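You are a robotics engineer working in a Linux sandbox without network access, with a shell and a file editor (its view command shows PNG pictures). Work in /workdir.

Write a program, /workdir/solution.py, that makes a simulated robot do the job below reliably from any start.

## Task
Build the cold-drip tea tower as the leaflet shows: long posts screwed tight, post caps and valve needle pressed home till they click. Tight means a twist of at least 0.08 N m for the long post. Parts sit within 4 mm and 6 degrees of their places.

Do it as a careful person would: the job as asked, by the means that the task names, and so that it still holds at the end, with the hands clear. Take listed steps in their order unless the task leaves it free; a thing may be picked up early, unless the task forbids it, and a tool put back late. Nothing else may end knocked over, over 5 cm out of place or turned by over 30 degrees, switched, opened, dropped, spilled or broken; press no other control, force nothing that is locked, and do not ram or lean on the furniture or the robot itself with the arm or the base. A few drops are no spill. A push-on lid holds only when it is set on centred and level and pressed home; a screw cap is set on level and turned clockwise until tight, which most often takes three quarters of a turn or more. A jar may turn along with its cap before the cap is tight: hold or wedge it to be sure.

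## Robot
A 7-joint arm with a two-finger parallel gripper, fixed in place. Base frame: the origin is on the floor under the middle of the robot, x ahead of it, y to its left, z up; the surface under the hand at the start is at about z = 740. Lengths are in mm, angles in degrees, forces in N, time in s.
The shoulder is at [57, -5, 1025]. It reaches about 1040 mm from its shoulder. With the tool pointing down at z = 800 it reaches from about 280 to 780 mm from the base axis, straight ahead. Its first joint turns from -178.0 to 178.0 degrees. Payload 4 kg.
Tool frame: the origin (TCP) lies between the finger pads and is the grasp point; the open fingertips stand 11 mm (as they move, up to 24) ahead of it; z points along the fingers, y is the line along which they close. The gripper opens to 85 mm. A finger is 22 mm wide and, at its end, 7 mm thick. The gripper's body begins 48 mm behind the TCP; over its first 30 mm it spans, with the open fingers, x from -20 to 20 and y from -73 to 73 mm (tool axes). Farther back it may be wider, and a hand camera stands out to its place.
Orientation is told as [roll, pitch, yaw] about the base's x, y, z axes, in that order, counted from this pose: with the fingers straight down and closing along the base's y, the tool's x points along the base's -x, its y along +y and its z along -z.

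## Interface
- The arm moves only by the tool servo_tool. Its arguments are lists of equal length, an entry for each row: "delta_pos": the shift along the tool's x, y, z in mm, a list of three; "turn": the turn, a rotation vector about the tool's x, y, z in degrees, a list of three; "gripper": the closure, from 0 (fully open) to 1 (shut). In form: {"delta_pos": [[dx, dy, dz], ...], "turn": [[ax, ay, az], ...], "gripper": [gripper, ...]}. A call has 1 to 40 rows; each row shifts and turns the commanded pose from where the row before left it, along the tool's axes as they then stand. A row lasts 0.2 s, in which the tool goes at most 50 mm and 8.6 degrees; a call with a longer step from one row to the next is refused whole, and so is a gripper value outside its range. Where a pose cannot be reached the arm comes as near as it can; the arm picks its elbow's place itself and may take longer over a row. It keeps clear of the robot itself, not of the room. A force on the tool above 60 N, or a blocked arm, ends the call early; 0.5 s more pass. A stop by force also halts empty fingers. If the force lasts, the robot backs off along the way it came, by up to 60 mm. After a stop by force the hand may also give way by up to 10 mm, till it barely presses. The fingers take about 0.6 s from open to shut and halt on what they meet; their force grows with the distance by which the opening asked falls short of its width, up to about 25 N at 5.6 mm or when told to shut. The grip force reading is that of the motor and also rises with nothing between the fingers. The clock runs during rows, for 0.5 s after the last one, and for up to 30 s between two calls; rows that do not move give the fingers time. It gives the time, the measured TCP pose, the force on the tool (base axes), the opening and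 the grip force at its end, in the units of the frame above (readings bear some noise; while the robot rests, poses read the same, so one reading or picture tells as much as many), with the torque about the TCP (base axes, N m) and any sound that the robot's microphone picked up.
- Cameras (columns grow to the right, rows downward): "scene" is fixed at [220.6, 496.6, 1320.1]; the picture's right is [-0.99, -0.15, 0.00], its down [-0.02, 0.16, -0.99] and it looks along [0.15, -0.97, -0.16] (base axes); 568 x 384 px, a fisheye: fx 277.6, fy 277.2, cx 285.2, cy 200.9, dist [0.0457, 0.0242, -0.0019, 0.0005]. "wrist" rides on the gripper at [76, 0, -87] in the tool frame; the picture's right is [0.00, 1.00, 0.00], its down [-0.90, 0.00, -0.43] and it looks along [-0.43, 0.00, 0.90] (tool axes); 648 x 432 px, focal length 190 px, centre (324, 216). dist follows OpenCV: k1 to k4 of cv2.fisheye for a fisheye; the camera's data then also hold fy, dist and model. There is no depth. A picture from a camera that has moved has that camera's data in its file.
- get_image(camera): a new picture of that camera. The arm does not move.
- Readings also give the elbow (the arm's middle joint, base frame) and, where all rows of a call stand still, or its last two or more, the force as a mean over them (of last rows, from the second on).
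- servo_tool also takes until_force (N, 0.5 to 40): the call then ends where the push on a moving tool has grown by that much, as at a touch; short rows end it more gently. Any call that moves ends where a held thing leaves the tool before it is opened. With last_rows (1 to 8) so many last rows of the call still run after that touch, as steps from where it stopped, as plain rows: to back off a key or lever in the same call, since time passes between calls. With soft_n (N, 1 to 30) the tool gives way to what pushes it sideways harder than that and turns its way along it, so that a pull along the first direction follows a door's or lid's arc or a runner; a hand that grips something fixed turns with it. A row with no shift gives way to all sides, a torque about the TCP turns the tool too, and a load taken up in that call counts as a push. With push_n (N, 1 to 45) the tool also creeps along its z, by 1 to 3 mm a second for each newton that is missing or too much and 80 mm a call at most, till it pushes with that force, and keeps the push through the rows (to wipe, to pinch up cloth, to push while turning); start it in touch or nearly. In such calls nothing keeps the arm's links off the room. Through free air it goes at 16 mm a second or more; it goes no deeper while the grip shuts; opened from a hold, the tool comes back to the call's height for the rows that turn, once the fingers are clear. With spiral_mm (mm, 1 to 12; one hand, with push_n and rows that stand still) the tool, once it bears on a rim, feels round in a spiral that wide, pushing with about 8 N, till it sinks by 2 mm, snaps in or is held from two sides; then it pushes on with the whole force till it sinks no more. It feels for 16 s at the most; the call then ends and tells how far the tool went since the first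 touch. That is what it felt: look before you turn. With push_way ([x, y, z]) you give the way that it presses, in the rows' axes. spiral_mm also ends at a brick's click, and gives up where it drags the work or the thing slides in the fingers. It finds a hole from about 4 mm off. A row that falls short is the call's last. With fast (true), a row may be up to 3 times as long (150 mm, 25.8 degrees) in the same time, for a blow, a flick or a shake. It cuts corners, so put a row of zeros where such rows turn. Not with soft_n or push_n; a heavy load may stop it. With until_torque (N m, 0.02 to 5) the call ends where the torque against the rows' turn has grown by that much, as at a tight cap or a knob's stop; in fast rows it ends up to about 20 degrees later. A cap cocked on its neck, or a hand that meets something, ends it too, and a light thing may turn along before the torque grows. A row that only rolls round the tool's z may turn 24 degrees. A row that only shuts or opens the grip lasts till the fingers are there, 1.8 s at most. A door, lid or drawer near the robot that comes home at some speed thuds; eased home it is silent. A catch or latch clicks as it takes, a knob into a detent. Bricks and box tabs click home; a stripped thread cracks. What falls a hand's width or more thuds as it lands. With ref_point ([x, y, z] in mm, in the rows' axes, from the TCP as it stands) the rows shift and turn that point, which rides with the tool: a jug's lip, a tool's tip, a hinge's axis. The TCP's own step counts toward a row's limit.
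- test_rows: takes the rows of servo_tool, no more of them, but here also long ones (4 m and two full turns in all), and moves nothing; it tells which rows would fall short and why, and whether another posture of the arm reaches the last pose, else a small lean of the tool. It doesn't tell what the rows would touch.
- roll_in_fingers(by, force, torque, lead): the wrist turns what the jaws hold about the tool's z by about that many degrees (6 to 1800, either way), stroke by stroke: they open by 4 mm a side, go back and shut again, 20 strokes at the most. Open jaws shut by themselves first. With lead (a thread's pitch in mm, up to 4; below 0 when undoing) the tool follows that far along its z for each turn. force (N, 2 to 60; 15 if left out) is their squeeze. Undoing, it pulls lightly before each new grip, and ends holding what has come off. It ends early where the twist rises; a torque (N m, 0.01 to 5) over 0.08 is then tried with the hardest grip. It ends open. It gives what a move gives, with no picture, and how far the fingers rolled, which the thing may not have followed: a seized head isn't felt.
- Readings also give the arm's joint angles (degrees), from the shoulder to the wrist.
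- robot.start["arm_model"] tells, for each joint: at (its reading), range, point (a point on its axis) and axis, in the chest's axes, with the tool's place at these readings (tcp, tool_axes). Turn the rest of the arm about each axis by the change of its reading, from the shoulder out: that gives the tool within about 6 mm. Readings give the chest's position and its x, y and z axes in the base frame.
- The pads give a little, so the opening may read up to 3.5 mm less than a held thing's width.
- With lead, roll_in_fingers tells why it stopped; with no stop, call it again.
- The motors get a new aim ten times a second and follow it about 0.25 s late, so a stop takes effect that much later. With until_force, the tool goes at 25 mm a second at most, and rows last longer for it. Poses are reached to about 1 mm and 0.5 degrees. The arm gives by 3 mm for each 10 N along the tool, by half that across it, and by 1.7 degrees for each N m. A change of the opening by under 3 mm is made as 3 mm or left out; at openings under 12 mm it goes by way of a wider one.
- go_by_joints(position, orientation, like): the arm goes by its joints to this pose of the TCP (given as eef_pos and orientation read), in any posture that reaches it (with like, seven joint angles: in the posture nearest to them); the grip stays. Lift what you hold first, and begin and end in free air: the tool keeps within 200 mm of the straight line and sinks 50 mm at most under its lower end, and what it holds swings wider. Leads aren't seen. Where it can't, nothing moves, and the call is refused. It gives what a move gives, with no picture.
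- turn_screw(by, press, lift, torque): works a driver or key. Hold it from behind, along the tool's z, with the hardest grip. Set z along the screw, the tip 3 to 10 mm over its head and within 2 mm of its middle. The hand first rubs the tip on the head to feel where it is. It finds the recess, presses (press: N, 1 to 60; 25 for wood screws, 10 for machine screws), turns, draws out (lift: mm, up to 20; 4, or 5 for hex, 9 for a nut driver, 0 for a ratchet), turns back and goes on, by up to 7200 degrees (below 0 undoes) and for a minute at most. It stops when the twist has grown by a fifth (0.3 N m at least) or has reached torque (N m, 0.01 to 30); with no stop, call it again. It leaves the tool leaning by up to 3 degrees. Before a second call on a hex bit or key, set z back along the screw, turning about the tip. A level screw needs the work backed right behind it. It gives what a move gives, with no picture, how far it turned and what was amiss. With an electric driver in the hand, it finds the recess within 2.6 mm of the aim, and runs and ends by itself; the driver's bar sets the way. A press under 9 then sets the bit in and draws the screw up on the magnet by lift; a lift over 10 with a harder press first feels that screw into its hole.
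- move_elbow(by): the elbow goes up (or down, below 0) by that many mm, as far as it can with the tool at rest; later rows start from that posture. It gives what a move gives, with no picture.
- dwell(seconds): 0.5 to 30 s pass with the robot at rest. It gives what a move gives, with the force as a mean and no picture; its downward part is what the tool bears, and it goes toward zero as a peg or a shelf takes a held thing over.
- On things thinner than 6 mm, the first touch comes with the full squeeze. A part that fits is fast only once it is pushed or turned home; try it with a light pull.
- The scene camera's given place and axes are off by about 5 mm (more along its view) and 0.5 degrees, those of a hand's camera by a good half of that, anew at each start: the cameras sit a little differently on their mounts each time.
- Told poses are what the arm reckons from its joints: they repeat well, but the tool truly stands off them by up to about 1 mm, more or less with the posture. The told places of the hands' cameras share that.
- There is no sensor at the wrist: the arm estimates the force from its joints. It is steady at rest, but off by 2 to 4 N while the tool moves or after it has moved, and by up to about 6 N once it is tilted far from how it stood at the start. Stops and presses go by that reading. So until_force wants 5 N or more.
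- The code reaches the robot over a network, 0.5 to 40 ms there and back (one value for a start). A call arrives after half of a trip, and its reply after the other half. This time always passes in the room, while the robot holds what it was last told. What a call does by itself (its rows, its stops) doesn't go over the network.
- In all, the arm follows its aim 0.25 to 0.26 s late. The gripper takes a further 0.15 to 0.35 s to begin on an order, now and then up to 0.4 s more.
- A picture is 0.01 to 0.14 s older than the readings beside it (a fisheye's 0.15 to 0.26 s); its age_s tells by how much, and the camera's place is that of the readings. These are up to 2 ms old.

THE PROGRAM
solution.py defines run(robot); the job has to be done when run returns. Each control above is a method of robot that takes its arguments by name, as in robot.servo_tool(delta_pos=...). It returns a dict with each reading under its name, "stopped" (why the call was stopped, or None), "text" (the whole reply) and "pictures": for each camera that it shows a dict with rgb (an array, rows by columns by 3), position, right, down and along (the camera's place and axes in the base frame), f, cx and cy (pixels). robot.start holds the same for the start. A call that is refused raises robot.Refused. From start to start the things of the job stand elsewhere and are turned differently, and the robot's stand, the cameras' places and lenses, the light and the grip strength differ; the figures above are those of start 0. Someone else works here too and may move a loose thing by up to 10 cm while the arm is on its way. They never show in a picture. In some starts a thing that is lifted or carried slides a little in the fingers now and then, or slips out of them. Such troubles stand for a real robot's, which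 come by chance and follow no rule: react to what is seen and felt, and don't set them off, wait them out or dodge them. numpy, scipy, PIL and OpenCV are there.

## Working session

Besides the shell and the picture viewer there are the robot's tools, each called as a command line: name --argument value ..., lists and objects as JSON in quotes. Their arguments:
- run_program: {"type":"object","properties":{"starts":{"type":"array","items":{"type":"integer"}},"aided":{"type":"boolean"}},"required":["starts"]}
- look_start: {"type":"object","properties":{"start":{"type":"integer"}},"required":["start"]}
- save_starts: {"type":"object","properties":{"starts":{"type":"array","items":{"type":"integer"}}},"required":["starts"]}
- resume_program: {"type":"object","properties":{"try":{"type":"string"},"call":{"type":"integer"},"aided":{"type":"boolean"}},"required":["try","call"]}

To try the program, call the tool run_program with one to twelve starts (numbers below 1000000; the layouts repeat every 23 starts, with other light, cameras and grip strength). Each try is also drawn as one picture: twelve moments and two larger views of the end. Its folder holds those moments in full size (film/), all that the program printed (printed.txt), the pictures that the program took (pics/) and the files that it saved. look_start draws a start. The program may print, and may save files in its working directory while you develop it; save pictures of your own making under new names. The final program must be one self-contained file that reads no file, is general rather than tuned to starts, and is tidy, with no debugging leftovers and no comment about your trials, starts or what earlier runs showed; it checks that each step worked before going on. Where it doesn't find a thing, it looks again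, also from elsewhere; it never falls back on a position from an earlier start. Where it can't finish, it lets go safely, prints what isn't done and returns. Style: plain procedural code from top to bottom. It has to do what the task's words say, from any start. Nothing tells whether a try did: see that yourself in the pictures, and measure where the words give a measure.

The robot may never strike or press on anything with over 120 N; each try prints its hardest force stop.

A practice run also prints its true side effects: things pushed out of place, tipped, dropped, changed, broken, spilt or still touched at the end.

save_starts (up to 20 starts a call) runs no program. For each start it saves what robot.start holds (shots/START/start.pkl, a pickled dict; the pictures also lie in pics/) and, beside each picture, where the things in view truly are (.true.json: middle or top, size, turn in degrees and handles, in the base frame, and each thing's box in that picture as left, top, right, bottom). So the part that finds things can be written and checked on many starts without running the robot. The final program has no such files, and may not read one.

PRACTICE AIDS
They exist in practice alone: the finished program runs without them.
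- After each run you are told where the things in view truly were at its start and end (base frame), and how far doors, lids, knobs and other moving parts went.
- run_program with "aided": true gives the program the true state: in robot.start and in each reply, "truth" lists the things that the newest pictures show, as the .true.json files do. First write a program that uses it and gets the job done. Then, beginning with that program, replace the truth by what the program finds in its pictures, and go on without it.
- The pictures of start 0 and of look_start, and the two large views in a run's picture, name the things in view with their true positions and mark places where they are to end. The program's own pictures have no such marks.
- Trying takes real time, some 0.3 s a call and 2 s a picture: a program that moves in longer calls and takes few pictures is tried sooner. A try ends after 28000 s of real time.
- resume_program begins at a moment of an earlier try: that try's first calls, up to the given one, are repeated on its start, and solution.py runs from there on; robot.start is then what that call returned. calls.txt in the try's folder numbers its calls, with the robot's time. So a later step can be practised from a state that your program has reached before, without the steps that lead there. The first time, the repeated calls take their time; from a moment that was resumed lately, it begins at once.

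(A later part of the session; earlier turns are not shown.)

```bash
cd /workdir; cat src/d_find.py
```

```text
# ---------------------------------------------------------------- finding things

KIT = {'base': 1, 'ring': 2, 'long post': 3, 'short post': 3, 'needle': 1, 'carafe': 1, 'leaf glass': 1,
       'water glass': 1, 'funnel': 1, 'spreader': 1, 'lid': 1, 'filter': 1, 'ice grid': 1, 'cap': 3}
MATERIAL = {'base': 'wood', 'ring': 'wood', 'lid': 'wood', 'long post': 'brass', 'short post': 'brass',
            'needle': 'copper', 'carafe': 'glass', 'leaf glass': 'glass', 'water glass': 'glass',
            'funnel': 'grey', 'filter': 'grey', 'ice grid': 'grey', 'spreader': 'green', 'cap': 'black'}
# The tilts at which a part can rest on the table.
RESTS = {'ring': (0,), 'long post': (0, 90), 'short post': (0, 90), 'needle': (90,), 'cap': (0, 90, 125, 180),
         'carafe': (0, 90, 106.6, 180), 'leaf glass': (0, 83.7, 180), 'water glass': (0, 90, 180), 'funnel': (0, 180),
         'spreader': (0, 180), 'lid': (0, 180), 'filter': (0, 104), 'ice grid': (0, 106)}
CELL = 3.0


def hues(image):
    """Red and blue against green, and brightness, all as logarithms."""
    logs = np.log(cv2.GaussianBlur(image.astype(np.float32), (0, 0), 0.92) + 4)
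    return np.stack([logs[..., 0] - logs[..., 1], logs[..., 2] - logs[..., 1], logs.mean(-1)], -1)


def plane(xs, ys, z):
    return np.stack([*np.meshgrid(xs, ys, indexing='ij'), np.full((len(xs), len(ys)), z)], -1)


def table_hue(view):
    points = plane(np.arange(350, 850, 8), np.arange(-450, 450, 8), TABLE).reshape(-1, 3)
    found = sample(hues(view.image), project(view, points[in_sight(view, points)])[None])[0]
    alike = np.linalg.norm((found[::20, None] - found[None]) * [1, 1, 0.1], axis=2) < 0.03
    return np.median(found[alike[alike.sum(1).argmax()]], 0)


def material_in(view, material):
    """For each pixel, how much it looks like the material, from 0 to 255."""
    if material not in view.masks:
        red, blue, light = np.moveaxis(hues(view.image) - state.table_hue, 2, 0)

        def over(value, width=0.03):
            return np.clip(0.5 + value / width, 0, 1)

        darker = cv2.medianBlur(np.clip(160 + 80 * light, 0, 255).astype(np.uint8), 61) / 80 - 2 - light
        masks = dict(
            table=over(0.04 - np.hypot(red, 0.8 * blue), 0.015) * over(light + 0.8, 0.2),
            wood=over(red - 0.06) * over(blue + 1.1 * red + 0.06) * over(-0.1 - light, 0.2),
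            pale=over(red - 0.05) * over(-blue - 0.1) * over(blue + 0.6) * over(light + 0.7, 0.2) * over(-blue - red),
            brass=over(-blue - 0.55, 0.2) * over(red - 0.03) * over(-0.42 * blue - red + 0.05, 0.1),
            copper=over(red - 0.36, 0.1) * over(red + 0.5 * blue, 0.1),
            glass=over(-red - 0.035, 0.02) * over(red + 0.22) * over(blue + 0.01) * over(0.2 - blue) * over(light + 0.85, 0.2),
            grey=over(blue - 0.06) * over(0.01 - red) * over(light + 1.1, 0.2),
            green=over(-red - 0.22, 0.1) * over(0.05 - blue),
            black=over(-0.6 - light, 0.3) * over(darker - 0.35, 0.2) * over(0.1 - red) * over(blue + 0.08))
        mirrored = over(darker - 0.14, 0.1) * over(0.12 - red, 0.06) * over(red + 0.12) * over(light + 1.5, 0.2)
        masks['any wood'] = np.maximum(masks['wood'], masks['pale'])
        masks['steel'] = np.maximum(masks['grey'], mirrored)
        ruddy = (over(red - 0.18, 0.1) * over(red + 0.9 * blue - 0.01, 0.08) * over(-blue - 0.06, 0.06)).astype(np.float32)
        broad = cv2.dilate(cv2.erode(ruddy, np.ones((17, 17))), np.ones((23, 23)))
        masks['slim copper'] = np.maximum(ruddy - broad, 0) * over(light + 1.7, 0.2)
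        view.masks.update({key: np.round(255 * mask).astype(np.uint8) for key, mask in masks.items()})
    return view.masks[material]


def material_of(name, fallen):
    """On its side, metal mirrors the table: steel then only stands out as darker, and copper has the hue of wood."""
    return {'filter': 'steel', 'ice grid': 'steel', 'needle': 'slim copper'}.get(name, MATERIAL[name]) if fallen else MATERIAL[name]


def open_pixels(view):
    """The pixels that the gripper does not cover."""
    if 'open' not in view.masks:
        height, width = view.image.shape[:2]
        rays = (plane(np.arange(0, height, 4), np.arange(0, width, 4), 0)[..., 1::-1] + 1.5 - view.centre) / view.f
        far = carried(view.camera, 400 * np.dstack([rays, np.ones(rays.shape[:2])]))
        free = ~behind_gripper(view, far.reshape(-1, 3)).reshape(rays.shape[:2])
        free = cv2.erode(free.astype(np.uint8), np.ones((3, 3)), borderValue=1)
        view.masks['open'] = cv2.resize(free, (width, height), interpolation=cv2.INTER_NEAREST)
    return view.masks['open']


def shown(view, points):
    return sample(open_pixels(view), project(view, points)) * (in_camera(view, points)[..., 2] > 20)


def material_at(views, material, points, doubt=0.05):
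    """The share of the views that show the material at each point; near views count more."""
    total = weights = np.zeros(points.shape[:-1])
    for view in views:
        weight = shown(view, points) / (1 + (np.linalg.norm(points[..., :2] - view.camera[:2, 3], axis=-1) / 330) ** 4)
        total, weights = total + weight * sample(material_in(view, material), project(view, points)), weights + weight
    return total / 255 / (weights + doubt)


def bare_table(views, points):
    """Where the table shows on a grid of points; specks and prints of its colour do not count."""
    bare = cv2.morphologyEx((material_at(views, 'table', points) > 0.25).astype(np.uint8), cv2.MORPH_OPEN, np.ones((3, 3)))
    _, labels, sizes, _ = cv2.connectedComponentsWithStats(bare, connectivity=4)
    return (bare > 0) & (sizes[labels, cv2.CC_STAT_AREA] > 0.15 * bare.sum())


def table_edges(views):
    """The part of the table that the views show: nearest x, farthest x, rightmost y."""
    xs, ys = np.arange(100, 1250, 6.0), np.arange(-1000, 600, 6.0)
    bare = cv2.morphologyEx(bare_table(views, plane(xs, ys, TABLE)).astype(np.uint8), cv2.MORPH_OPEN, np.ones((5, 5)))
    rows, columns = xs[bare.sum(1) > 15], ys[bare.sum(0) > 15]
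    if not len(rows) or not len(columns):
        raise Trouble('the table is not in sight')
    return rows[0], rows[-1], columns[0]


def disc(radius):
    offsets = span(radius + CELL, CELL)
    return np.clip((radius - np.hypot(*np.meshgrid(offsets, offsets))) / CELL + 0.5, 0, 1).astype(np.float32)


def mean_over(image, kernel):
    return cv2.filter2D(image.astype(np.float32), -1, kernel / kernel.sum(), borderType=cv2.BORDER_CONSTANT)


def peaks(scores, xs, ys, apart, count, least):
    found, scores = [], scores.copy()
    while len(found) < count and scores.max() > least:
        row, column = np.unravel_index(scores.argmax(), scores.shape)
        found.append((xs[row], ys[column]))
        scores[np.hypot(xs[:, None] - xs[row], ys - ys[column]) < apart] = 0
    return found


def height_of(name):
    return max(piece.z1 for piece in SHAPES[name])


def radius_of(name):
    return max(piece.r0 for piece in SHAPES[name])


def middle_of(name, pose):
    return carried(pose, [0, 0, height_of(name) / 2])


def sections(name):
    """A few heights at which a standing part shows well, with its radius there."""
    heights = {'base': [15], 'ring': [9], 'filter': [2], 'ice grid': [2], 'cap': [9], 'long post': [50, 90, 125],
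               'short post': [35, 60], 'needle': [45, 75, 105]}.get(name, [22, 45, 65] if name in GLASSES else [12])
    return [(z, next(piece.r0 for piece in SHAPES[name] if piece.z0 <= z <= piece.z1)) for z in heights]


def resting(name, x, y, tilt, heading):
    """A part on the table with its middle over x, y and its top tilted toward the heading."""
    pose = standing(0, 0, 0, heading) @ pose_of(rotation=turn_by([0, tilt, 0]))
    lowest = carried(pose, shape_points(name, 2.0))[:, 2].min()
    return shifted(pose, [*(np.array([x, y]) - middle_of(name, pose)[:2]), TABLE - lowest])


def nearest_views(views, point, count):
    useful = [view for view in views if in_sight(view, point[None], border=12)[0]]
    return sorted(useful, key=lambda view: np.linalg.norm(view.camera[:3, 3] - point))[:count]


def body_points(name):
    """Points that show the part's material from any side."""
    points = []
    for z, radius in sections(name):
        angle = np.linspace(0, 2 * np.pi, 12, endpoint=False)
        points.append(np.c_[0.68 * radius * np.cos(angle), 0.68 * radius * np.sin(angle), z + 0 * angle])
    return np.concatenate(points)


def silhouette(view, name, pose):
    mask = np.zeros(view.image.shape[:2], np.uint8)
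    angle = np.linspace(0, 2 * np.pi, 24, endpoint=False)
    circle = np.c_[np.cos(angle), np.sin(angle)]
    for piece in SHAPES[name]:
        rims = carried(pose, np.r_[np.c_[piece.at + piece.r0 * circle, piece.z0 + 0 * angle],
                                   np.c_[piece.at + piece.r1 * circle, piece.z1 + 0 * angle]])
        if in_camera(view, rims)[:, 2].min() > 10:
            cv2.fillConvexPoly(mask, cv2.convexHull(np.round(16 * project(view, rims)).astype(np.int32)), 1, shift=4)
    return mask


def colour_match(views, name, pose, covers=()):
    """How much of the part's silhouette shows its material, how much of a band round it does, and how much of that is wood."""
    sums = np.zeros((3, 2))
    for view in views:
        free = open_pixels(view) > 0
        for cover in covers:
            if behind_shape(carried(pose, body_points(name)), view.camera[:3, 3], SHAPES[cover[0]], cover[1], 0).any():
                free &= silhouette(view, *cover) == 0
        body = silhouette(view, name, pose)
        core, near, far = (cv2.erode(body, np.ones((3, 3))), *(cv2.dilate(body, np.ones((k, k))) for k in (3, 9)))
        own = material_of(name, lean_of(pose) > 20)
        for row, (material, region) in enumerate(((own, core > 0), (own, far > near), ('any wood', far > near))):
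            values = material_in(view, material)[region & free]
            sums[row] += values.sum() / 255, len(values)
    return sums[:, 0] / (sums[:, 1] + 10)


def likeness(views, name, pose, share, covers=()):
    """How like the part the pictures look at the pose, from 0 to 1; share tells of its outline.

    Glass and bare steel show weaker outlines, and glass loses its hue in front of wood.
    """
    inside, outside, wood = colour_match(views, name, pose, covers)
    faint = material_of(name, lean_of(pose) > 20) in ('glass', 'steel')
    due = max(0.3, 0.9 - wood) if name in GLASSES else 0.6
    return min(1.0, share * (1.5 if faint else 1)) * min(1.0, inside / due) * (1 - 0.8 * outside)


def turned_to_marks(views, name, pose, covers=()):
    """Turns the base or a ring about its axis till its three studs or holes lie on those in the pictures."""
    tries = [pose @ standing(0, 0, 0, yaw) for yaw in range(-60, 60, 12)]
    return max((search(views, name + ' marks', pose, {5: span(6, 0.5)}, pose, covers) for pose in tries), key=lambda pair: pair[1])[0]


def settle(views, name, pose, reach, covers=()):
    """Fits a part that rests about at the pose. Gives the pose and how like the part it looks, from 0 to 1."""
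    frame = pose_of(middle_of(name, pose))
    pose, _ = search(views, name, pose, {0: span(reach, 1.5), 1: span(reach, 1.5)}, frame, covers)
    on_side = 10 < lean_of(pose) < 170
    pose, share = fit(views, name, pose, np.array([3, 3, 0, 0, 0, 3 if on_side else 0]), frame, covers, (2, 1.5, 1))
    if name in ('base', 'ring'):
        pose = turned_to_marks(views, name, pose, covers)
        pose, share = fit(views, name, pose, np.array([2, 2, 0, 0, 0, 2]), covers=covers, windows=(1.5, 1))
    return pose, likeness(views, name, pose, share, covers)


def candidates(views, name, xs, ys, free, layers):
    """Poses in which the part may stand or lie, with how like the part each looks."""
    def layer(z):
        if (MATERIAL[name], z) not in layers:
            layers[MATERIAL[name], z] = material_at(views, MATERIAL[name], plane(xs, ys, z))
        return layers[MATERIAL[name], z]

    foot = RACK_FLOOR if name in RACKED else TABLE
    scores = np.mean([1.6 * mean_over(layer(foot + z), disc(radius)) - mean_over(layer(foot + z), disc(1.25 * radius + 6))
                      for z, radius in sections(name)], 0)
    scores *= (scores >= cv2.dilate(scores, np.ones((3, 3)))) & free
    pale = material_at(views, 'pale', plane(xs, ys, RACK_TOP)) if name in RACKED + SPOUTED else None
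    count = {'brass': 10, 'grey': 6, 'glass': 6, 'black': 8}.get(MATERIAL[name], KIT[name] + 2)
    on_rack = mean_over(pale, disc(24)) > 0.25 if name in RACKED else 1
    poses = [standing(x, y, foot) for x, y in peaks(scores * on_rack, xs, ys, max(1.2 * radius_of(name), 15), count, 0.2)]
    if name in SPOUTED:
        poses += [standing(x, y, HOLDER_FLOOR) for x, y in peaks(scores * (mean_over(pale, disc(60)) > 0.12), xs, ys, 30, 4, 0.05)]
    found = [settle(nearest_views(views, middle_of(name, pose), 4), name, pose, 9) for pose in poses]
    if name in SPOUTED:
        for x, y in peaks(mean_over(layer(TABLE + 28), disc(30)) * free, xs, ys, 28, 7, 0.55):
            near = nearest_views(views, np.array([x, y, TABLE + 28]), 4)
            tries = [search(near, name, resting(name, x, y, RESTS[name][1], yaw), {0: span(15, 3), 1: span(15, 3)}) for yaw in range(0, 360, 12)]
            tries.sort(key=lambda pair: -pair[1] * colour_match(near, name, pair[0])[0] ** 2)
            for pose, _ in tries[:3]:
                pose, _ = search(near, name, pose, {0: span(3, 1.5), 1: span(3, 1.5), 5: span(8, 2)}, pose_of(middle_of(name, pose)))
                found.append(settle(near, name, pose, 0))
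    return [SimpleNamespace(name=name, pose=pose, likeness=alike, built=False) for pose, alike in found]


def overlap(one, other):
    return min(distance_to(a, carried(b.pose, np.r_[body_points(b.name), [[0, 0, height_of(b.name) / 2]]])).min()
               for a, b in ((one, other), (other, one))) < 1


def find_parts(views, wanted, area, known=(), least=0.47, hints=None):
    """The best-looking set of parts in the area (x from, x to, y from, y to); wanted gives the count for each name.

    With a list of hints, which are poses worth a try, the parts may also have fallen.
    """
    xs, ys = np.arange(*area[:2], CELL), np.arange(*area[2:], CELL)
    points = plane(xs, ys, TABLE + 30)
    backs = [thing for thing in state.fixtures if thing.name in ('wall', 'leaflet')]
    gap = np.min([np.minimum(distance_to(thing, points), distance_to(thing, points + [0, 0, 130]) + 30) for thing in backs], 0)
    layers, chosen = {}, []
    options = [option for name in wanted for option in candidates(views, name, xs, ys, gap > min(radius_of(name), 28), layers)]
    if hints is not None:
        options += [option for name in wanted for option in fallen_options(views, name, area, hints)]
    for option in sorted(options, key=lambda option: -option.likeness):
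        hinted = any(abs(option.pose - hint)[:3, 3].max() < 7 and option.pose[:3, 2] @ hint[:3, 2] > 0.98 for hint in hints or ())
        if (option.likeness > least and sum(part.name == option.name for part in chosen) < wanted[option.name]
                and not any(overlap(option, part) for part in [*chosen, *known] if not (part.built and (hinted or part.name in SPOUTED)))
                and all(distance_to(thing, carried(option.pose, body_points(option.name))).min() > -12 for thing in backs)):
            chosen.append(option)
    return chosen


def find_leaflets(views, near, far, right):
    """The leaflets' stands, as slabs that lean back from where the bare table ends."""
    xs, ys = np.arange(near + 300, far, CELL), np.arange(right, 900, CELL)
    points = plane(xs, ys, TABLE + 4)
    taken = ~bare_table(views, points)
    for thing in state.things:
        taken &= distance_to(thing, points) > 12
    taken = cv2.morphologyEx(taken.astype(np.uint8), cv2.MORPH_OPEN, np.ones((33, 33)), borderValue=0)
    slabs = []
    for first in range(0, len(ys), 15):
        rows = np.flatnonzero(taken[:, first:first + 15].any(1))
        if len(rows):
            pose = pose_of([xs[rows[0]], ys[first] + 21, TABLE], turn_by([0, 30, 0])) @ pose_of([60, 0, 155])
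            slabs.append(box('leaflet', pose, [60, 23, 160]))
    return slabs


def find_other_things(views, area):
    """Whatever else covers the table, as boxes: the pale wooden rack and holder are low, the rest may be higher."""
    xs, ys = np.arange(area[0] + 20, area[1], CELL), np.arange(*area[2:], CELL)
    points = plane(xs, ys, TABLE + 10)
    pale = material_at(views, 'pale', points) > 0.4
    taken = ~bare_table(views, points) & (np.max([shown(view, points) for view in views], 0) > 0.5)
    for thing in state.things + state.fixtures[1:]:
        if thing.name not in RACKED:
            taken &= np.min([distance_to(thing, points + [0, 0, z]) for z in (0, 45, 200)], 0) > np.where(pale, 0, 14)
    taken = cv2.morphologyEx(taken.astype(np.uint8), cv2.MORPH_OPEN, disc(13).round().astype(np.uint8), borderValue=0)
    count, labels = cv2.connectedComponents(taken)
    boxes = []
    for label in range(1, count):
        middle, size, yaw = cv2.minAreaRect(points[labels == label][:, :2].astype(np.float32))
        if max(size) > 80:
            height = 30 if pale[labels == label].mean() > 0.5 else 80
            boxes.append(box('other', standing(*middle, TABLE + height / 2, yaw), [size[0] / 2, size[1] / 2, height / 2]))
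    return boxes
```

```bash
cd /workdir; cat src/d_more.py src/e_look.py
```

```text
# ---------------------------------------------------------------- finding a part that has fallen

def body_length(name):
    """A part's length, without the pin that a post has."""
    return SHAPES[name][0].z1 if name in POSTS else height_of(name)


def flipped(name, pose):
    return pose @ pose_of(body_length(name) * UP, turn_by([180, 0, 0]))


def ends_match(views, name, pose):
    """How well the two ends of a rod's silhouette lie on edges; each may shift a little in each picture."""
    shifts, total = grid_steps({0: span(3, 0.25), 1: span(3, 0.25)})[:, None, :2], 0.0
    for view, end in itertools.product(views, carried(pose, np.outer([0, height_of(name)], UP))):
        if in_sight(view, end[None], border=20)[0]:
            hull = cv2.convexHull(project(view, carried(pose, shape_points(name, 0.5))).astype(np.float32))[:, 0]
            hull = np.r_[hull, hull[:1]]
            lengths = np.r_[0, np.cumsum(np.linalg.norm(np.diff(hull, axis=0), axis=1))]
            pixels = np.transpose([np.interp(np.arange(0, lengths[-1], 0.5), lengths, column) for column in hull.T])
            normals = unit(np.gradient(pixels, axis=0))[:, ::-1] * [1, -1]
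            near = np.linalg.norm(pixels - project(view, end), axis=1) < 9 * view.f / in_camera(view, end)[2]
            total += np.sqrt(edge_strength(view, pixels[near] + shifts, normals[None, near], cv2.INTER_CUBIC)).mean(1).max()
    return total


def solid_points(name, grown, count):
    """Points spread over the part's surface after it is grown or shrunk, relative to its middle."""
    solid = [segment(piece.z0, piece.z1, piece.r0, piece.r1, piece.bore * (name == 'ring')) for piece in SHAPES[name]]
    reach = np.array([radius_of(name), radius_of(name), height_of(name) / 2]) + 8
    points = np.random.default_rng(0).uniform(-reach, reach, (60000, 3))
    distance = distance_to_shape(solid, points + [0, 0, height_of(name) / 2])
    return points[np.argsort(abs(distance - grown))[:count]]


def without_parts(view, parts):
    """The view's colours alone, with the parts' pixels shut out."""
    free = open_pixels(view).copy()
    for part in parts:
        free[cv2.dilate(silhouette(view, part.name, part.pose), np.ones((4, 4))) > 0] = 0
    material_in(view, 'table')
    return SimpleNamespace(**{**vars(view), 'slope': None, 'masks': {**view.masks, 'open': free}})


def stray_material(views, name, area):
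    """How much each cell of the space over the area shows the part's material where no known part accounts for it.

    Gives the place of the first cell and the cells' values.
    """
    tops = [bounds_of(part)[1][2] + 40 for part in state.things if part.built and area[3] - area[2] < 600]
    heights = np.arange(TABLE - 6, max([TABLE + max(height_of(name) + 30, 90)] + tops), CELL)
    alike = [thing for thing in state.things if MATERIAL[thing.name] == MATERIAL[name].replace('copper', 'wood')
             or MATERIAL[name] == 'grey' and thing.name not in RACKED]
    unexplained = [without_parts(view, alike) for view in views]
    xs, ys = np.arange(*area[:2], CELL), np.arange(*area[2:], CELL)
    values = np.stack([material_at(unexplained, material_of(name, True), plane(xs, ys, z), 0.5) * (z > TABLE) for z in heights], -1)
    return np.array([xs[0], ys[0], heights[0]]), np.pad(values[1:-1, 1:-1, 1:-1], 1)


def climb(scores_of, pose, middle, reach, turn):
    """Improves a pose by ever smaller random moves about the part's middle. Gives it with its score."""
    random = np.random.default_rng(0)
    for shrink in 0.72 ** np.arange(7):
        steps = np.r_[np.zeros((1, 6)), random.normal(size=(120, 6)) * shrink * [reach, reach, reach, turn, turn, 0]]
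        moves = moves_in(pose @ pose_of(middle), steps)
        scores = scores_of(pose, moves)
        pose = moves[scores.argmax()] @ pose
    return pose, float(scores.max())


def rough_poses(views, name, area, count):
    """The poses, at any tilt, in which the part best fills the stray material."""
    corner, values = stray_material(views, name, area)
    middle = height_of(name) / 2 * UP
    inner, outer = solid_points(name, -2.0, 70) + middle, solid_points(name, 5.0, 70) + middle
    probes, weights = np.r_[inner, outer], np.r_[np.ones(70), np.full(70, -0.8)] / 70

    def filling(pose, moves):
        poses = moves @ pose
        cells = np.round((probes @ poses[:, :3, :3].transpose(0, 2, 1) + poses[:, None, :3, 3] - corner) / CELL).astype(int)
        return values[tuple(np.moveaxis(np.clip(cells, 0, np.array(values.shape) - 1), -1, 0))] @ weights

    spots = corner + CELL * np.argwhere(values > 0.5)
    for thing in state.fixtures[1:]:
        spots = spots[distance_to(thing, spots) > (0 if thing.name == 'leaflet' else -40)]
    if not len(spots):
        return []
    random = np.random.default_rng(0)
    poses = np.tile(np.eye(4), (40000, 1, 1))
    poses[:, :3, :3] = Rotation.from_quat(random.normal(size=(len(poses), 4))).as_matrix()
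    poses[:, :3, 3] = random.choice(spots, len(poses)) - (poses[:, :3, :3] @ random.choice(inner, len(poses))[..., None])[..., 0]
    turn = np.degrees(5 / max(radius_of(name), height_of(name) / 2))
    scores = np.concatenate([filling(np.eye(4), some) for some in np.split(poses, 20)])
    found = [climb(filling, pose, middle, 4, turn) for pose in distinct(name, poses[np.argsort(-scores)[:1500]], 30)]
    found.sort(key=lambda pair: -pair[1])
    best = distinct(name, [pose for pose, score in found if score > max(0.1, 0.5 * found[0][1])], count)
    turned = [flipped(name, pose) for pose in best]
    if name == 'ring':
        return [pose for pose in best + turned if lean_of(pose) < 90]
    slides = pose_of() + np.outer(span(30, 2), np.eye(16)[11]).reshape(-1, 4, 4)
    return best + [(pose @ slides)[filling(np.eye(4), pose @ slides).argmax()] if radius_of(name) < 10 else pose for pose in turned]


def distinct(name, poses, count):
    """The first poses that differ clearly from each other."""
    kept = []
    for pose in poses:
        if len(kept) < count and not any(abs(pose[:3, 2] @ other[:3, 2]) > 0.96 and np.linalg.norm(middle_of(name, pose) - middle_of(name, other)) < 12
                                         for other in kept):
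            kept.append(pose)
    return kept


def heading_of(pose):
    return np.degrees(np.arctan2(pose[1, 2], pose[0, 2]))


def footing(name, pose):
    """How likely it is, from 0 to 1, that a part stays at a pose that is no rest on the table."""
    points = carried(pose, shape_points(name, 4.0))
    over_table = points[:, 2].min() - TABLE
    props = [thing for thing in obstacles_but(state.fixtures[0]) if over_table < 8 or thing.name not in ('wall', 'leaflet')]
    gap = min(max(distance_to(thing, points).min(), -np.inf if thing.name in KIT and thing.name not in SPOUTED else 0) for thing in props)
    unpropped = np.interp(over_table, [40, 90], [0.72, 0.2])
    return np.interp(gap, [-10, -4, 3, 10], [0.5, 0.93, 0.93, unpropped]) * np.interp(over_table, [-10, -2], [0.3, 1])


def fit_freely(views, name, pose):
    """Fits a part at any tilt; if it then rests on the table, it is set there exactly. Gives its pose and likeness."""
    frame, covers = pose @ pose_of(height_of(name) / 2 * UP), covers_near(middle_of(name, pose), 200)
    views = nearest_views(views, middle_of(name, pose), 4)
    if name == 'ring':
        pose = turned_to_marks(views, name, fit(views, name, pose, [5, 5, 5, 10, 10, 0], frame, covers, (4, 4, 3, 2))[0], covers)
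    pose, share = fit(views, name, pose, [3, 3, 3, 5, 5, 2 * (name == 'ring')], frame, covers, (3, 2, 1.5, 1, 1))
    options = [(pose, likeness(views, name, pose, share, covers) * footing(name, pose))]
    x, y, z = middle_of(name, pose)
    for tilt in RESTS[name]:
        flat = resting(name, x, y, tilt, heading_of(pose))
        if abs(tilt - lean_of(pose)) < 15 and abs(middle_of(name, flat)[2] - z) < 8:
            options.append(settle(views, name, flat, 1.5, covers))
    pose, alike = max(options, key=lambda pair: pair[1])
    if name not in GLASSES:  # what showed this colour from the beginning is something else
        alike *= np.interp(colour_match(nearest_views(state.first_views, middle_of(name, pose), 4), name, pose)[0], [0.35, 0.65], [1, 0.4])
    if name in RACKED:  # the outline of a rod says little of where it ends; its foot may be hidden in the rack
        hidden = max(0, RACK_TOP + 8 - pose[2, 3]) if lean_of(pose) < 10 else 0
        ends = carried(pose, np.outer([6 + hidden, body_length(name) - 8], UP))
        alike *= 0.5 + min(0.5, material_at(views, material_of(name, lean_of(pose) > 20), ends[None]).min())
    return pose, alike


def fallen_options(views, name, area, hints):
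    """Poses in which a fallen part may rest, on the table or on other things, with how like the part each looks."""
    middle, size = height_of(name) / 2 * UP, max(radius_of(name), height_of(name) / 2)
    starts = [(pose, 1.0) for pose in hints]
    for pose in rough_poses(views, name, area, 6):
        near, covers = nearest_views(views, middle_of(name, pose), 4), covers_near(middle_of(name, pose), 200)
        starts.append(climb(lambda at, moves: outline_scores(near, name, at, moves, covers), pose, middle, 2, np.degrees(3 / size)))
        for tilt in RESTS[name]:
            if abs(tilt - lean_of(pose)) < 35 or size < 15 or size == radius_of(name):
                flat = resting(name, *middle_of(name, pose)[:2], tilt, heading_of(pose))
                ranges = {0: span(7.5, 2.5), 1: span(7.5, 2.5), 2: [0, 8, 15, 24, 30],
                          5: np.degrees(span(5 * (0 < tilt < 180), 2.5) / size)}
                starts.append(search(near, name, flat, ranges, pose_of(middle_of(name, flat)), covers))
    fits = [fit_freely(views, name, pose) for pose, _ in sorted(starts, key=lambda pair: -pair[1])[:20]]
    if name in POSTS:
        best = distinct(name, [pose for pose, _ in sorted(fits, key=lambda pair: -pair[1])], 4)
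        fits += [fit_freely(views, name, flipped(name, pose)) for pose in best]
    return [SimpleNamespace(name=name, pose=pose, likeness=alike, built=False) for pose, alike in fits]


# ---------------------------------------------------------------- looking round

def look_over(point, turn=0.0, tilt=0.0, low=False):
    """A picture with the tool at the point, or as near to it as the arm has room; None where it has none."""
    wish = arm_terms(pose_of(point, facing(point, turn, tilt)))
    wish[1] = min(wish[1], 760)
    changes = np.array([(side, out, up, 0, 0, lean) for side in (0, 8, -8, 16) for out in (0, -50, 50, -100, 100, -180)
                        for up in (0, 50, 100, 160, 230) for lean in (0, -15, -30)])
    changes = changes[np.argsort(np.linalg.norm(changes * [9, 1, 0.7, 0, 0, 3], axis=1))]
    tools, points = tools_from(wish + changes), np.r_[riding_points(), hand_points(85, 14.0)]
    for tool in tools[arm_for(tools).spare > 0]:
        if room(tool[None], points, obstacles_but() + state.maybe_there)[0] >= 26 and (low or carried(tool, points)[:, 2].min() > safe_height() - 2):
            travel(tool, 85 if not state.held and state.opening < 80 else None)
            return look()
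    return None


def taken(views):
    views = [view for view in views if view]
    if not views:
        raise Trouble('there is no room to look from')
    return views


def look_down(x, y, tilt=0.0, z=960.0):
    return look_over([x, y, z], -bearing([x, y]), tilt)


def sweep():
    """Pictures of the whole table, in three rows."""
    right = state.area[2] + 185
    rows = ((390, 0, np.linspace(right, 280, 4)), (490, 14, np.linspace(500, right + 40, 5)), (650, 22, np.linspace(right + 20, 260, 4)))
    return taken(look_down(x, y, tilt) for x, tilt, ys in rows for y in ys)


def mark_edges(views):
    """Takes the table's far and right edges for walls, since the room's walls may stand right behind them."""
    near, far, right = table_edges(views)
    state.area = (near, far, right, 700)
    state.fixtures[1:] = [box('wall', pose_of([600, right - 505, 1000]), [2000, 500, 1000]),
                          box('wall', pose_of([far + 505, 0, 1000]), [500, 2000, 1000])]


def area_round(point, reach):
    near, far, right, left = state.area
    return max(near, point[0] - reach), min(far, point[0] + reach), max(right, point[1] - reach), min(left, point[1] + reach)


def look_round(point, out=45.0, over=120.0, low=False):
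    """Pictures of a place from four sides; the hand may go down among the parts only if it is told to stay low."""
    height = max(point[2] + over, 0 if low else safe_height() + 18)
    turns = np.array([-135, -45, 45, 135]) * (1 if arm_terms(state.tool)[3] < 0 else -1)
    return taken(look_over([*(point + out * facing(point, turn)[:, 0])[:2], height], turn, low=low) for turn in turns)


def find_missing(views, area, hints=()):
    """Looks for the parts that have no known place; whatever might be one gets a closer look from all sides."""
    guesses = find_parts(views, {name: count + 2 for name, count in missing().items()}, area, state.things, 0.13, hints)
    for guess in guesses:
        if guess.name in missing():
            middle = middle_of(guess.name, guess.pose)
            views = look_round(middle)
            record(guess, views)  # dev
            state.things += find_parts(views, missing(), area_round(middle, 110), state.things, 0.42, [guess.pose])


def find_everywhere():
    """Goes over the table, and once more from other places, till no part is missing."""
    near, _, right, _ = state.area
    if missing():
        find_missing(sweep(), state.area)
    for x in (near + 150, near + 400):
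        for y in np.linspace(right + 150, 450, 4):
            if missing():
                find_missing(look_round(np.array([x, y, TABLE]), 70, 200), area_round([x, y], 230))
    if missing():
        raise Trouble('not found: ' + ', '.join(missing()))


def survey():
    """Finds the table's edges, the camera's true mount, all parts and whatever else is in the way."""
    views = taken([look_down(390, -200, 14), look_down(560, -200, 22)])
    state.table_hue = table_hue(views[0])
    mark_edges(views)
    views += sweep()
    mark_edges(views)
    wooden = find_parts(views, {'base': 1, 'ring': 2}, state.area, least=0.15)
    if not wooden:
        raise Trouble('not found: base, ring')
    calibrate(views, [(part.name, part.pose) for part in wooden], 0.01)
    state.things = find_parts(views, {'base': 1, 'ring': 2}, state.area)
    state.fixtures += find_leaflets(views, *state.area[:3])
    state.things += find_parts(views, missing(), state.area, state.things)
    if 'base' in missing():
        find_everywhere()
    base = state.base = next(thing for thing in state.things if thing.name == 'base')
    close = look_round(base.pose[:3, 3], 0)
    note('mount', state.mount)
    base.pose = calibrate(close + nearest_views(views, base.pose[:3, 3], 4), [('base', base.pose)], 3.0)[0]
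    note('mount', state.mount, 'area', state.area, 'base', P6(base.pose))
    base.built = True
    for view in views:
        correct_camera(view)
    for thing in state.things:
        if not thing.built:
            thing.pose, _ = settle(nearest_views(views, middle_of(thing.name, thing.pose), 4), thing.name, thing.pose, 6)
    note('parts', [(thing.name, round(float(thing.likeness), 2)) for thing in state.things if thing.likeness < 0.6], missing())
    if missing():
        find_missing(views, state.area)
        find_everywhere()
    state.fixtures += find_other_things(views, state.area)
    state.first_views = [without_parts(view, state.things) for view in views]


def covers_near(point, reach=260.0):
    """The parts round a point that one cannot see through."""
    covers = [(thing.name, thing.pose) for thing in state.things if thing is not state.held
              and thing.name not in GLASSES and np.linalg.norm((thing.pose[:3, 3] - point)[:2]) < reach]
    return covers + ([(state.held.name, state.tool @ state.in_hand)] if state.held else [])


def covers_of(thing):
    return [cover for cover in covers_near(thing.pose[:3, 3], 200) if cover[1] is not thing.pose]


def tell_ends_apart(needle):
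    """A lying needle shows only from close by which end is its pointed tip."""
    views = look_round(middle_of('needle', needle.pose), -40, 45, low=True)
    pose, _ = fit(views, 'needle', needle.pose, [2, 2, 1, 1, 1, 1], pose_of(middle_of('needle', needle.pose)))
    note('  ends', AX(pose), ends_match(views, 'needle', pose) - ends_match(views, 'needle', flipped('needle', pose)))
    record(SimpleNamespace(name='needle', pose=pose, likeness=-1), views)  # dev
    if ends_match(views, 'needle', flipped('needle', pose)) > ends_match(views, 'needle', pose):
        needle.pose = flipped('needle', needle.pose)


def leaning_needle(views, seat, covers):
    """Fits a needle that stands loose on the floor of the water glass and leans on its rim. Gives its pose and share."""
    feet = [np.array([x, y, 8]) for x in span(16, 4) for y in span(16, 4) if np.hypot(x, y) < 19]
    rims = turn_by(np.outer(np.arange(0, 360, 5), UP)) @ [22, 0, 91]
    poses = np.array([pose_of(seat[:3, 3] + foot, turn_by(lean_to(unit(rim - foot)))) for foot in feet for rim in rims])
    best = poses[np.argsort(-outline_scores(views, 'needle', seat, poses @ np.linalg.inv(seat), covers))[:25]]
    fits = [fit(views, 'needle', pose, [2, 2, 1.5, 2, 2, 0], pose_of(middle_of('needle', pose)), covers) for pose in best]
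    return max(fits, key=lambda pair: pair[1])


def find_on_tower(name, seat):
    """Looks for a missing part in its seat, and then round about it.

    A faint outline will do for a glass, or where the colour backs it up; but steel has about the colour of glass.
    """
    middle = middle_of(name, seat)
    views, covers = look_round(middle), covers_near(middle, 200)
    pose, share = fit(views, name, shifted(seat, 2 * UP), [1, 1, 3, 0, 0, 0], covers=covers, windows=(3, 2, 1.5, 1, 1))
    if name == 'needle':
        pose, share = max((pose, share), leaning_needle(views, seat, covers), key=lambda pair: pair[1])
    backed = name not in ('filter', 'ice grid') and colour_match(views, name, pose, covers)[0] > 0.5
    note('  in seat?', (pose - seat)[:3, 3], share, colour_match(views, name, pose, covers))
    if share > (0.45 if backed or name in GLASSES else 0.67):
        state.things.append(SimpleNamespace(name=name, pose=pose, likeness=share, built=False))
    else:
        find_missing(views, area_round(middle, 150), [seat])


def find_again(name, seat):
    """Looks for the parts that are no longer where they were: first round that place, then everywhere.

    The part that is due may have dropped into its seat, so the hand keeps clear of that.
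    """
    state.maybe_there = [SimpleNamespace(name=name, pose=seat)] * (name in missing())
    count = len(state.things)
    below = np.array([*state.last_seen[:2, 3], TABLE])
    if name in missing() and np.linalg.norm((below - seat[:3, 3])[:2]) < 100:
        find_on_tower(name, seat)
    if missing():
        find_missing(look_round(below, 70, 200), area_round(below, 260), [state.last_seen, seat])
    find_everywhere()
    state.maybe_there = []
    for part in state.things[count:]:
        if part.name == 'needle' and lean_of(part.pose) > 35:
            tell_ends_apart(part)
    note('found again', [(thing.name, middle_of(thing.name, thing.pose).round(), round(lean_of(thing.pose)), round(heading_of(thing.pose)), round(float(thing.likeness), 2)) for thing in state.things[count:]])


def shows(score, least):
    """Tells whether a look's score is good enough. A shadow or glare may keep it low, so less will do after setbacks."""
    return score > least * np.interp(state.setbacks, [1, 4], [1, 0.5])


def spotted(view, part, reach):
    """Where a loose part shows about at its known place, by its colour or, as in glare, by a clear outline; or None."""
    covers = covers_of(part)
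    pose, alike = settle([view], part.name, part.pose, reach, covers)
    share = fit([view], part.name, pose, [0.3, 0.3, 0, 0, 0, 0], covers=covers, windows=(1, 1))[1]
    if alike < 0.45: note('  faint', part.name, alike, share)  # dev
    return pose if shows(alike, 0.28) or share > 0.58 else None


def gone_from(view, point):
    """The loose parts round a point that the picture should show and does not."""
    near = [part for part in state.things if not part.built and np.linalg.norm((part.pose[:3, 3] - point)[:2]) < 200]
    due = [part for part in near if in_sight(view, carried(part.pose, body_points(part.name)), covers_of(part), 15).mean() > 0.8]
    return [part for part in due if spotted(view, part, 3) is None]
```

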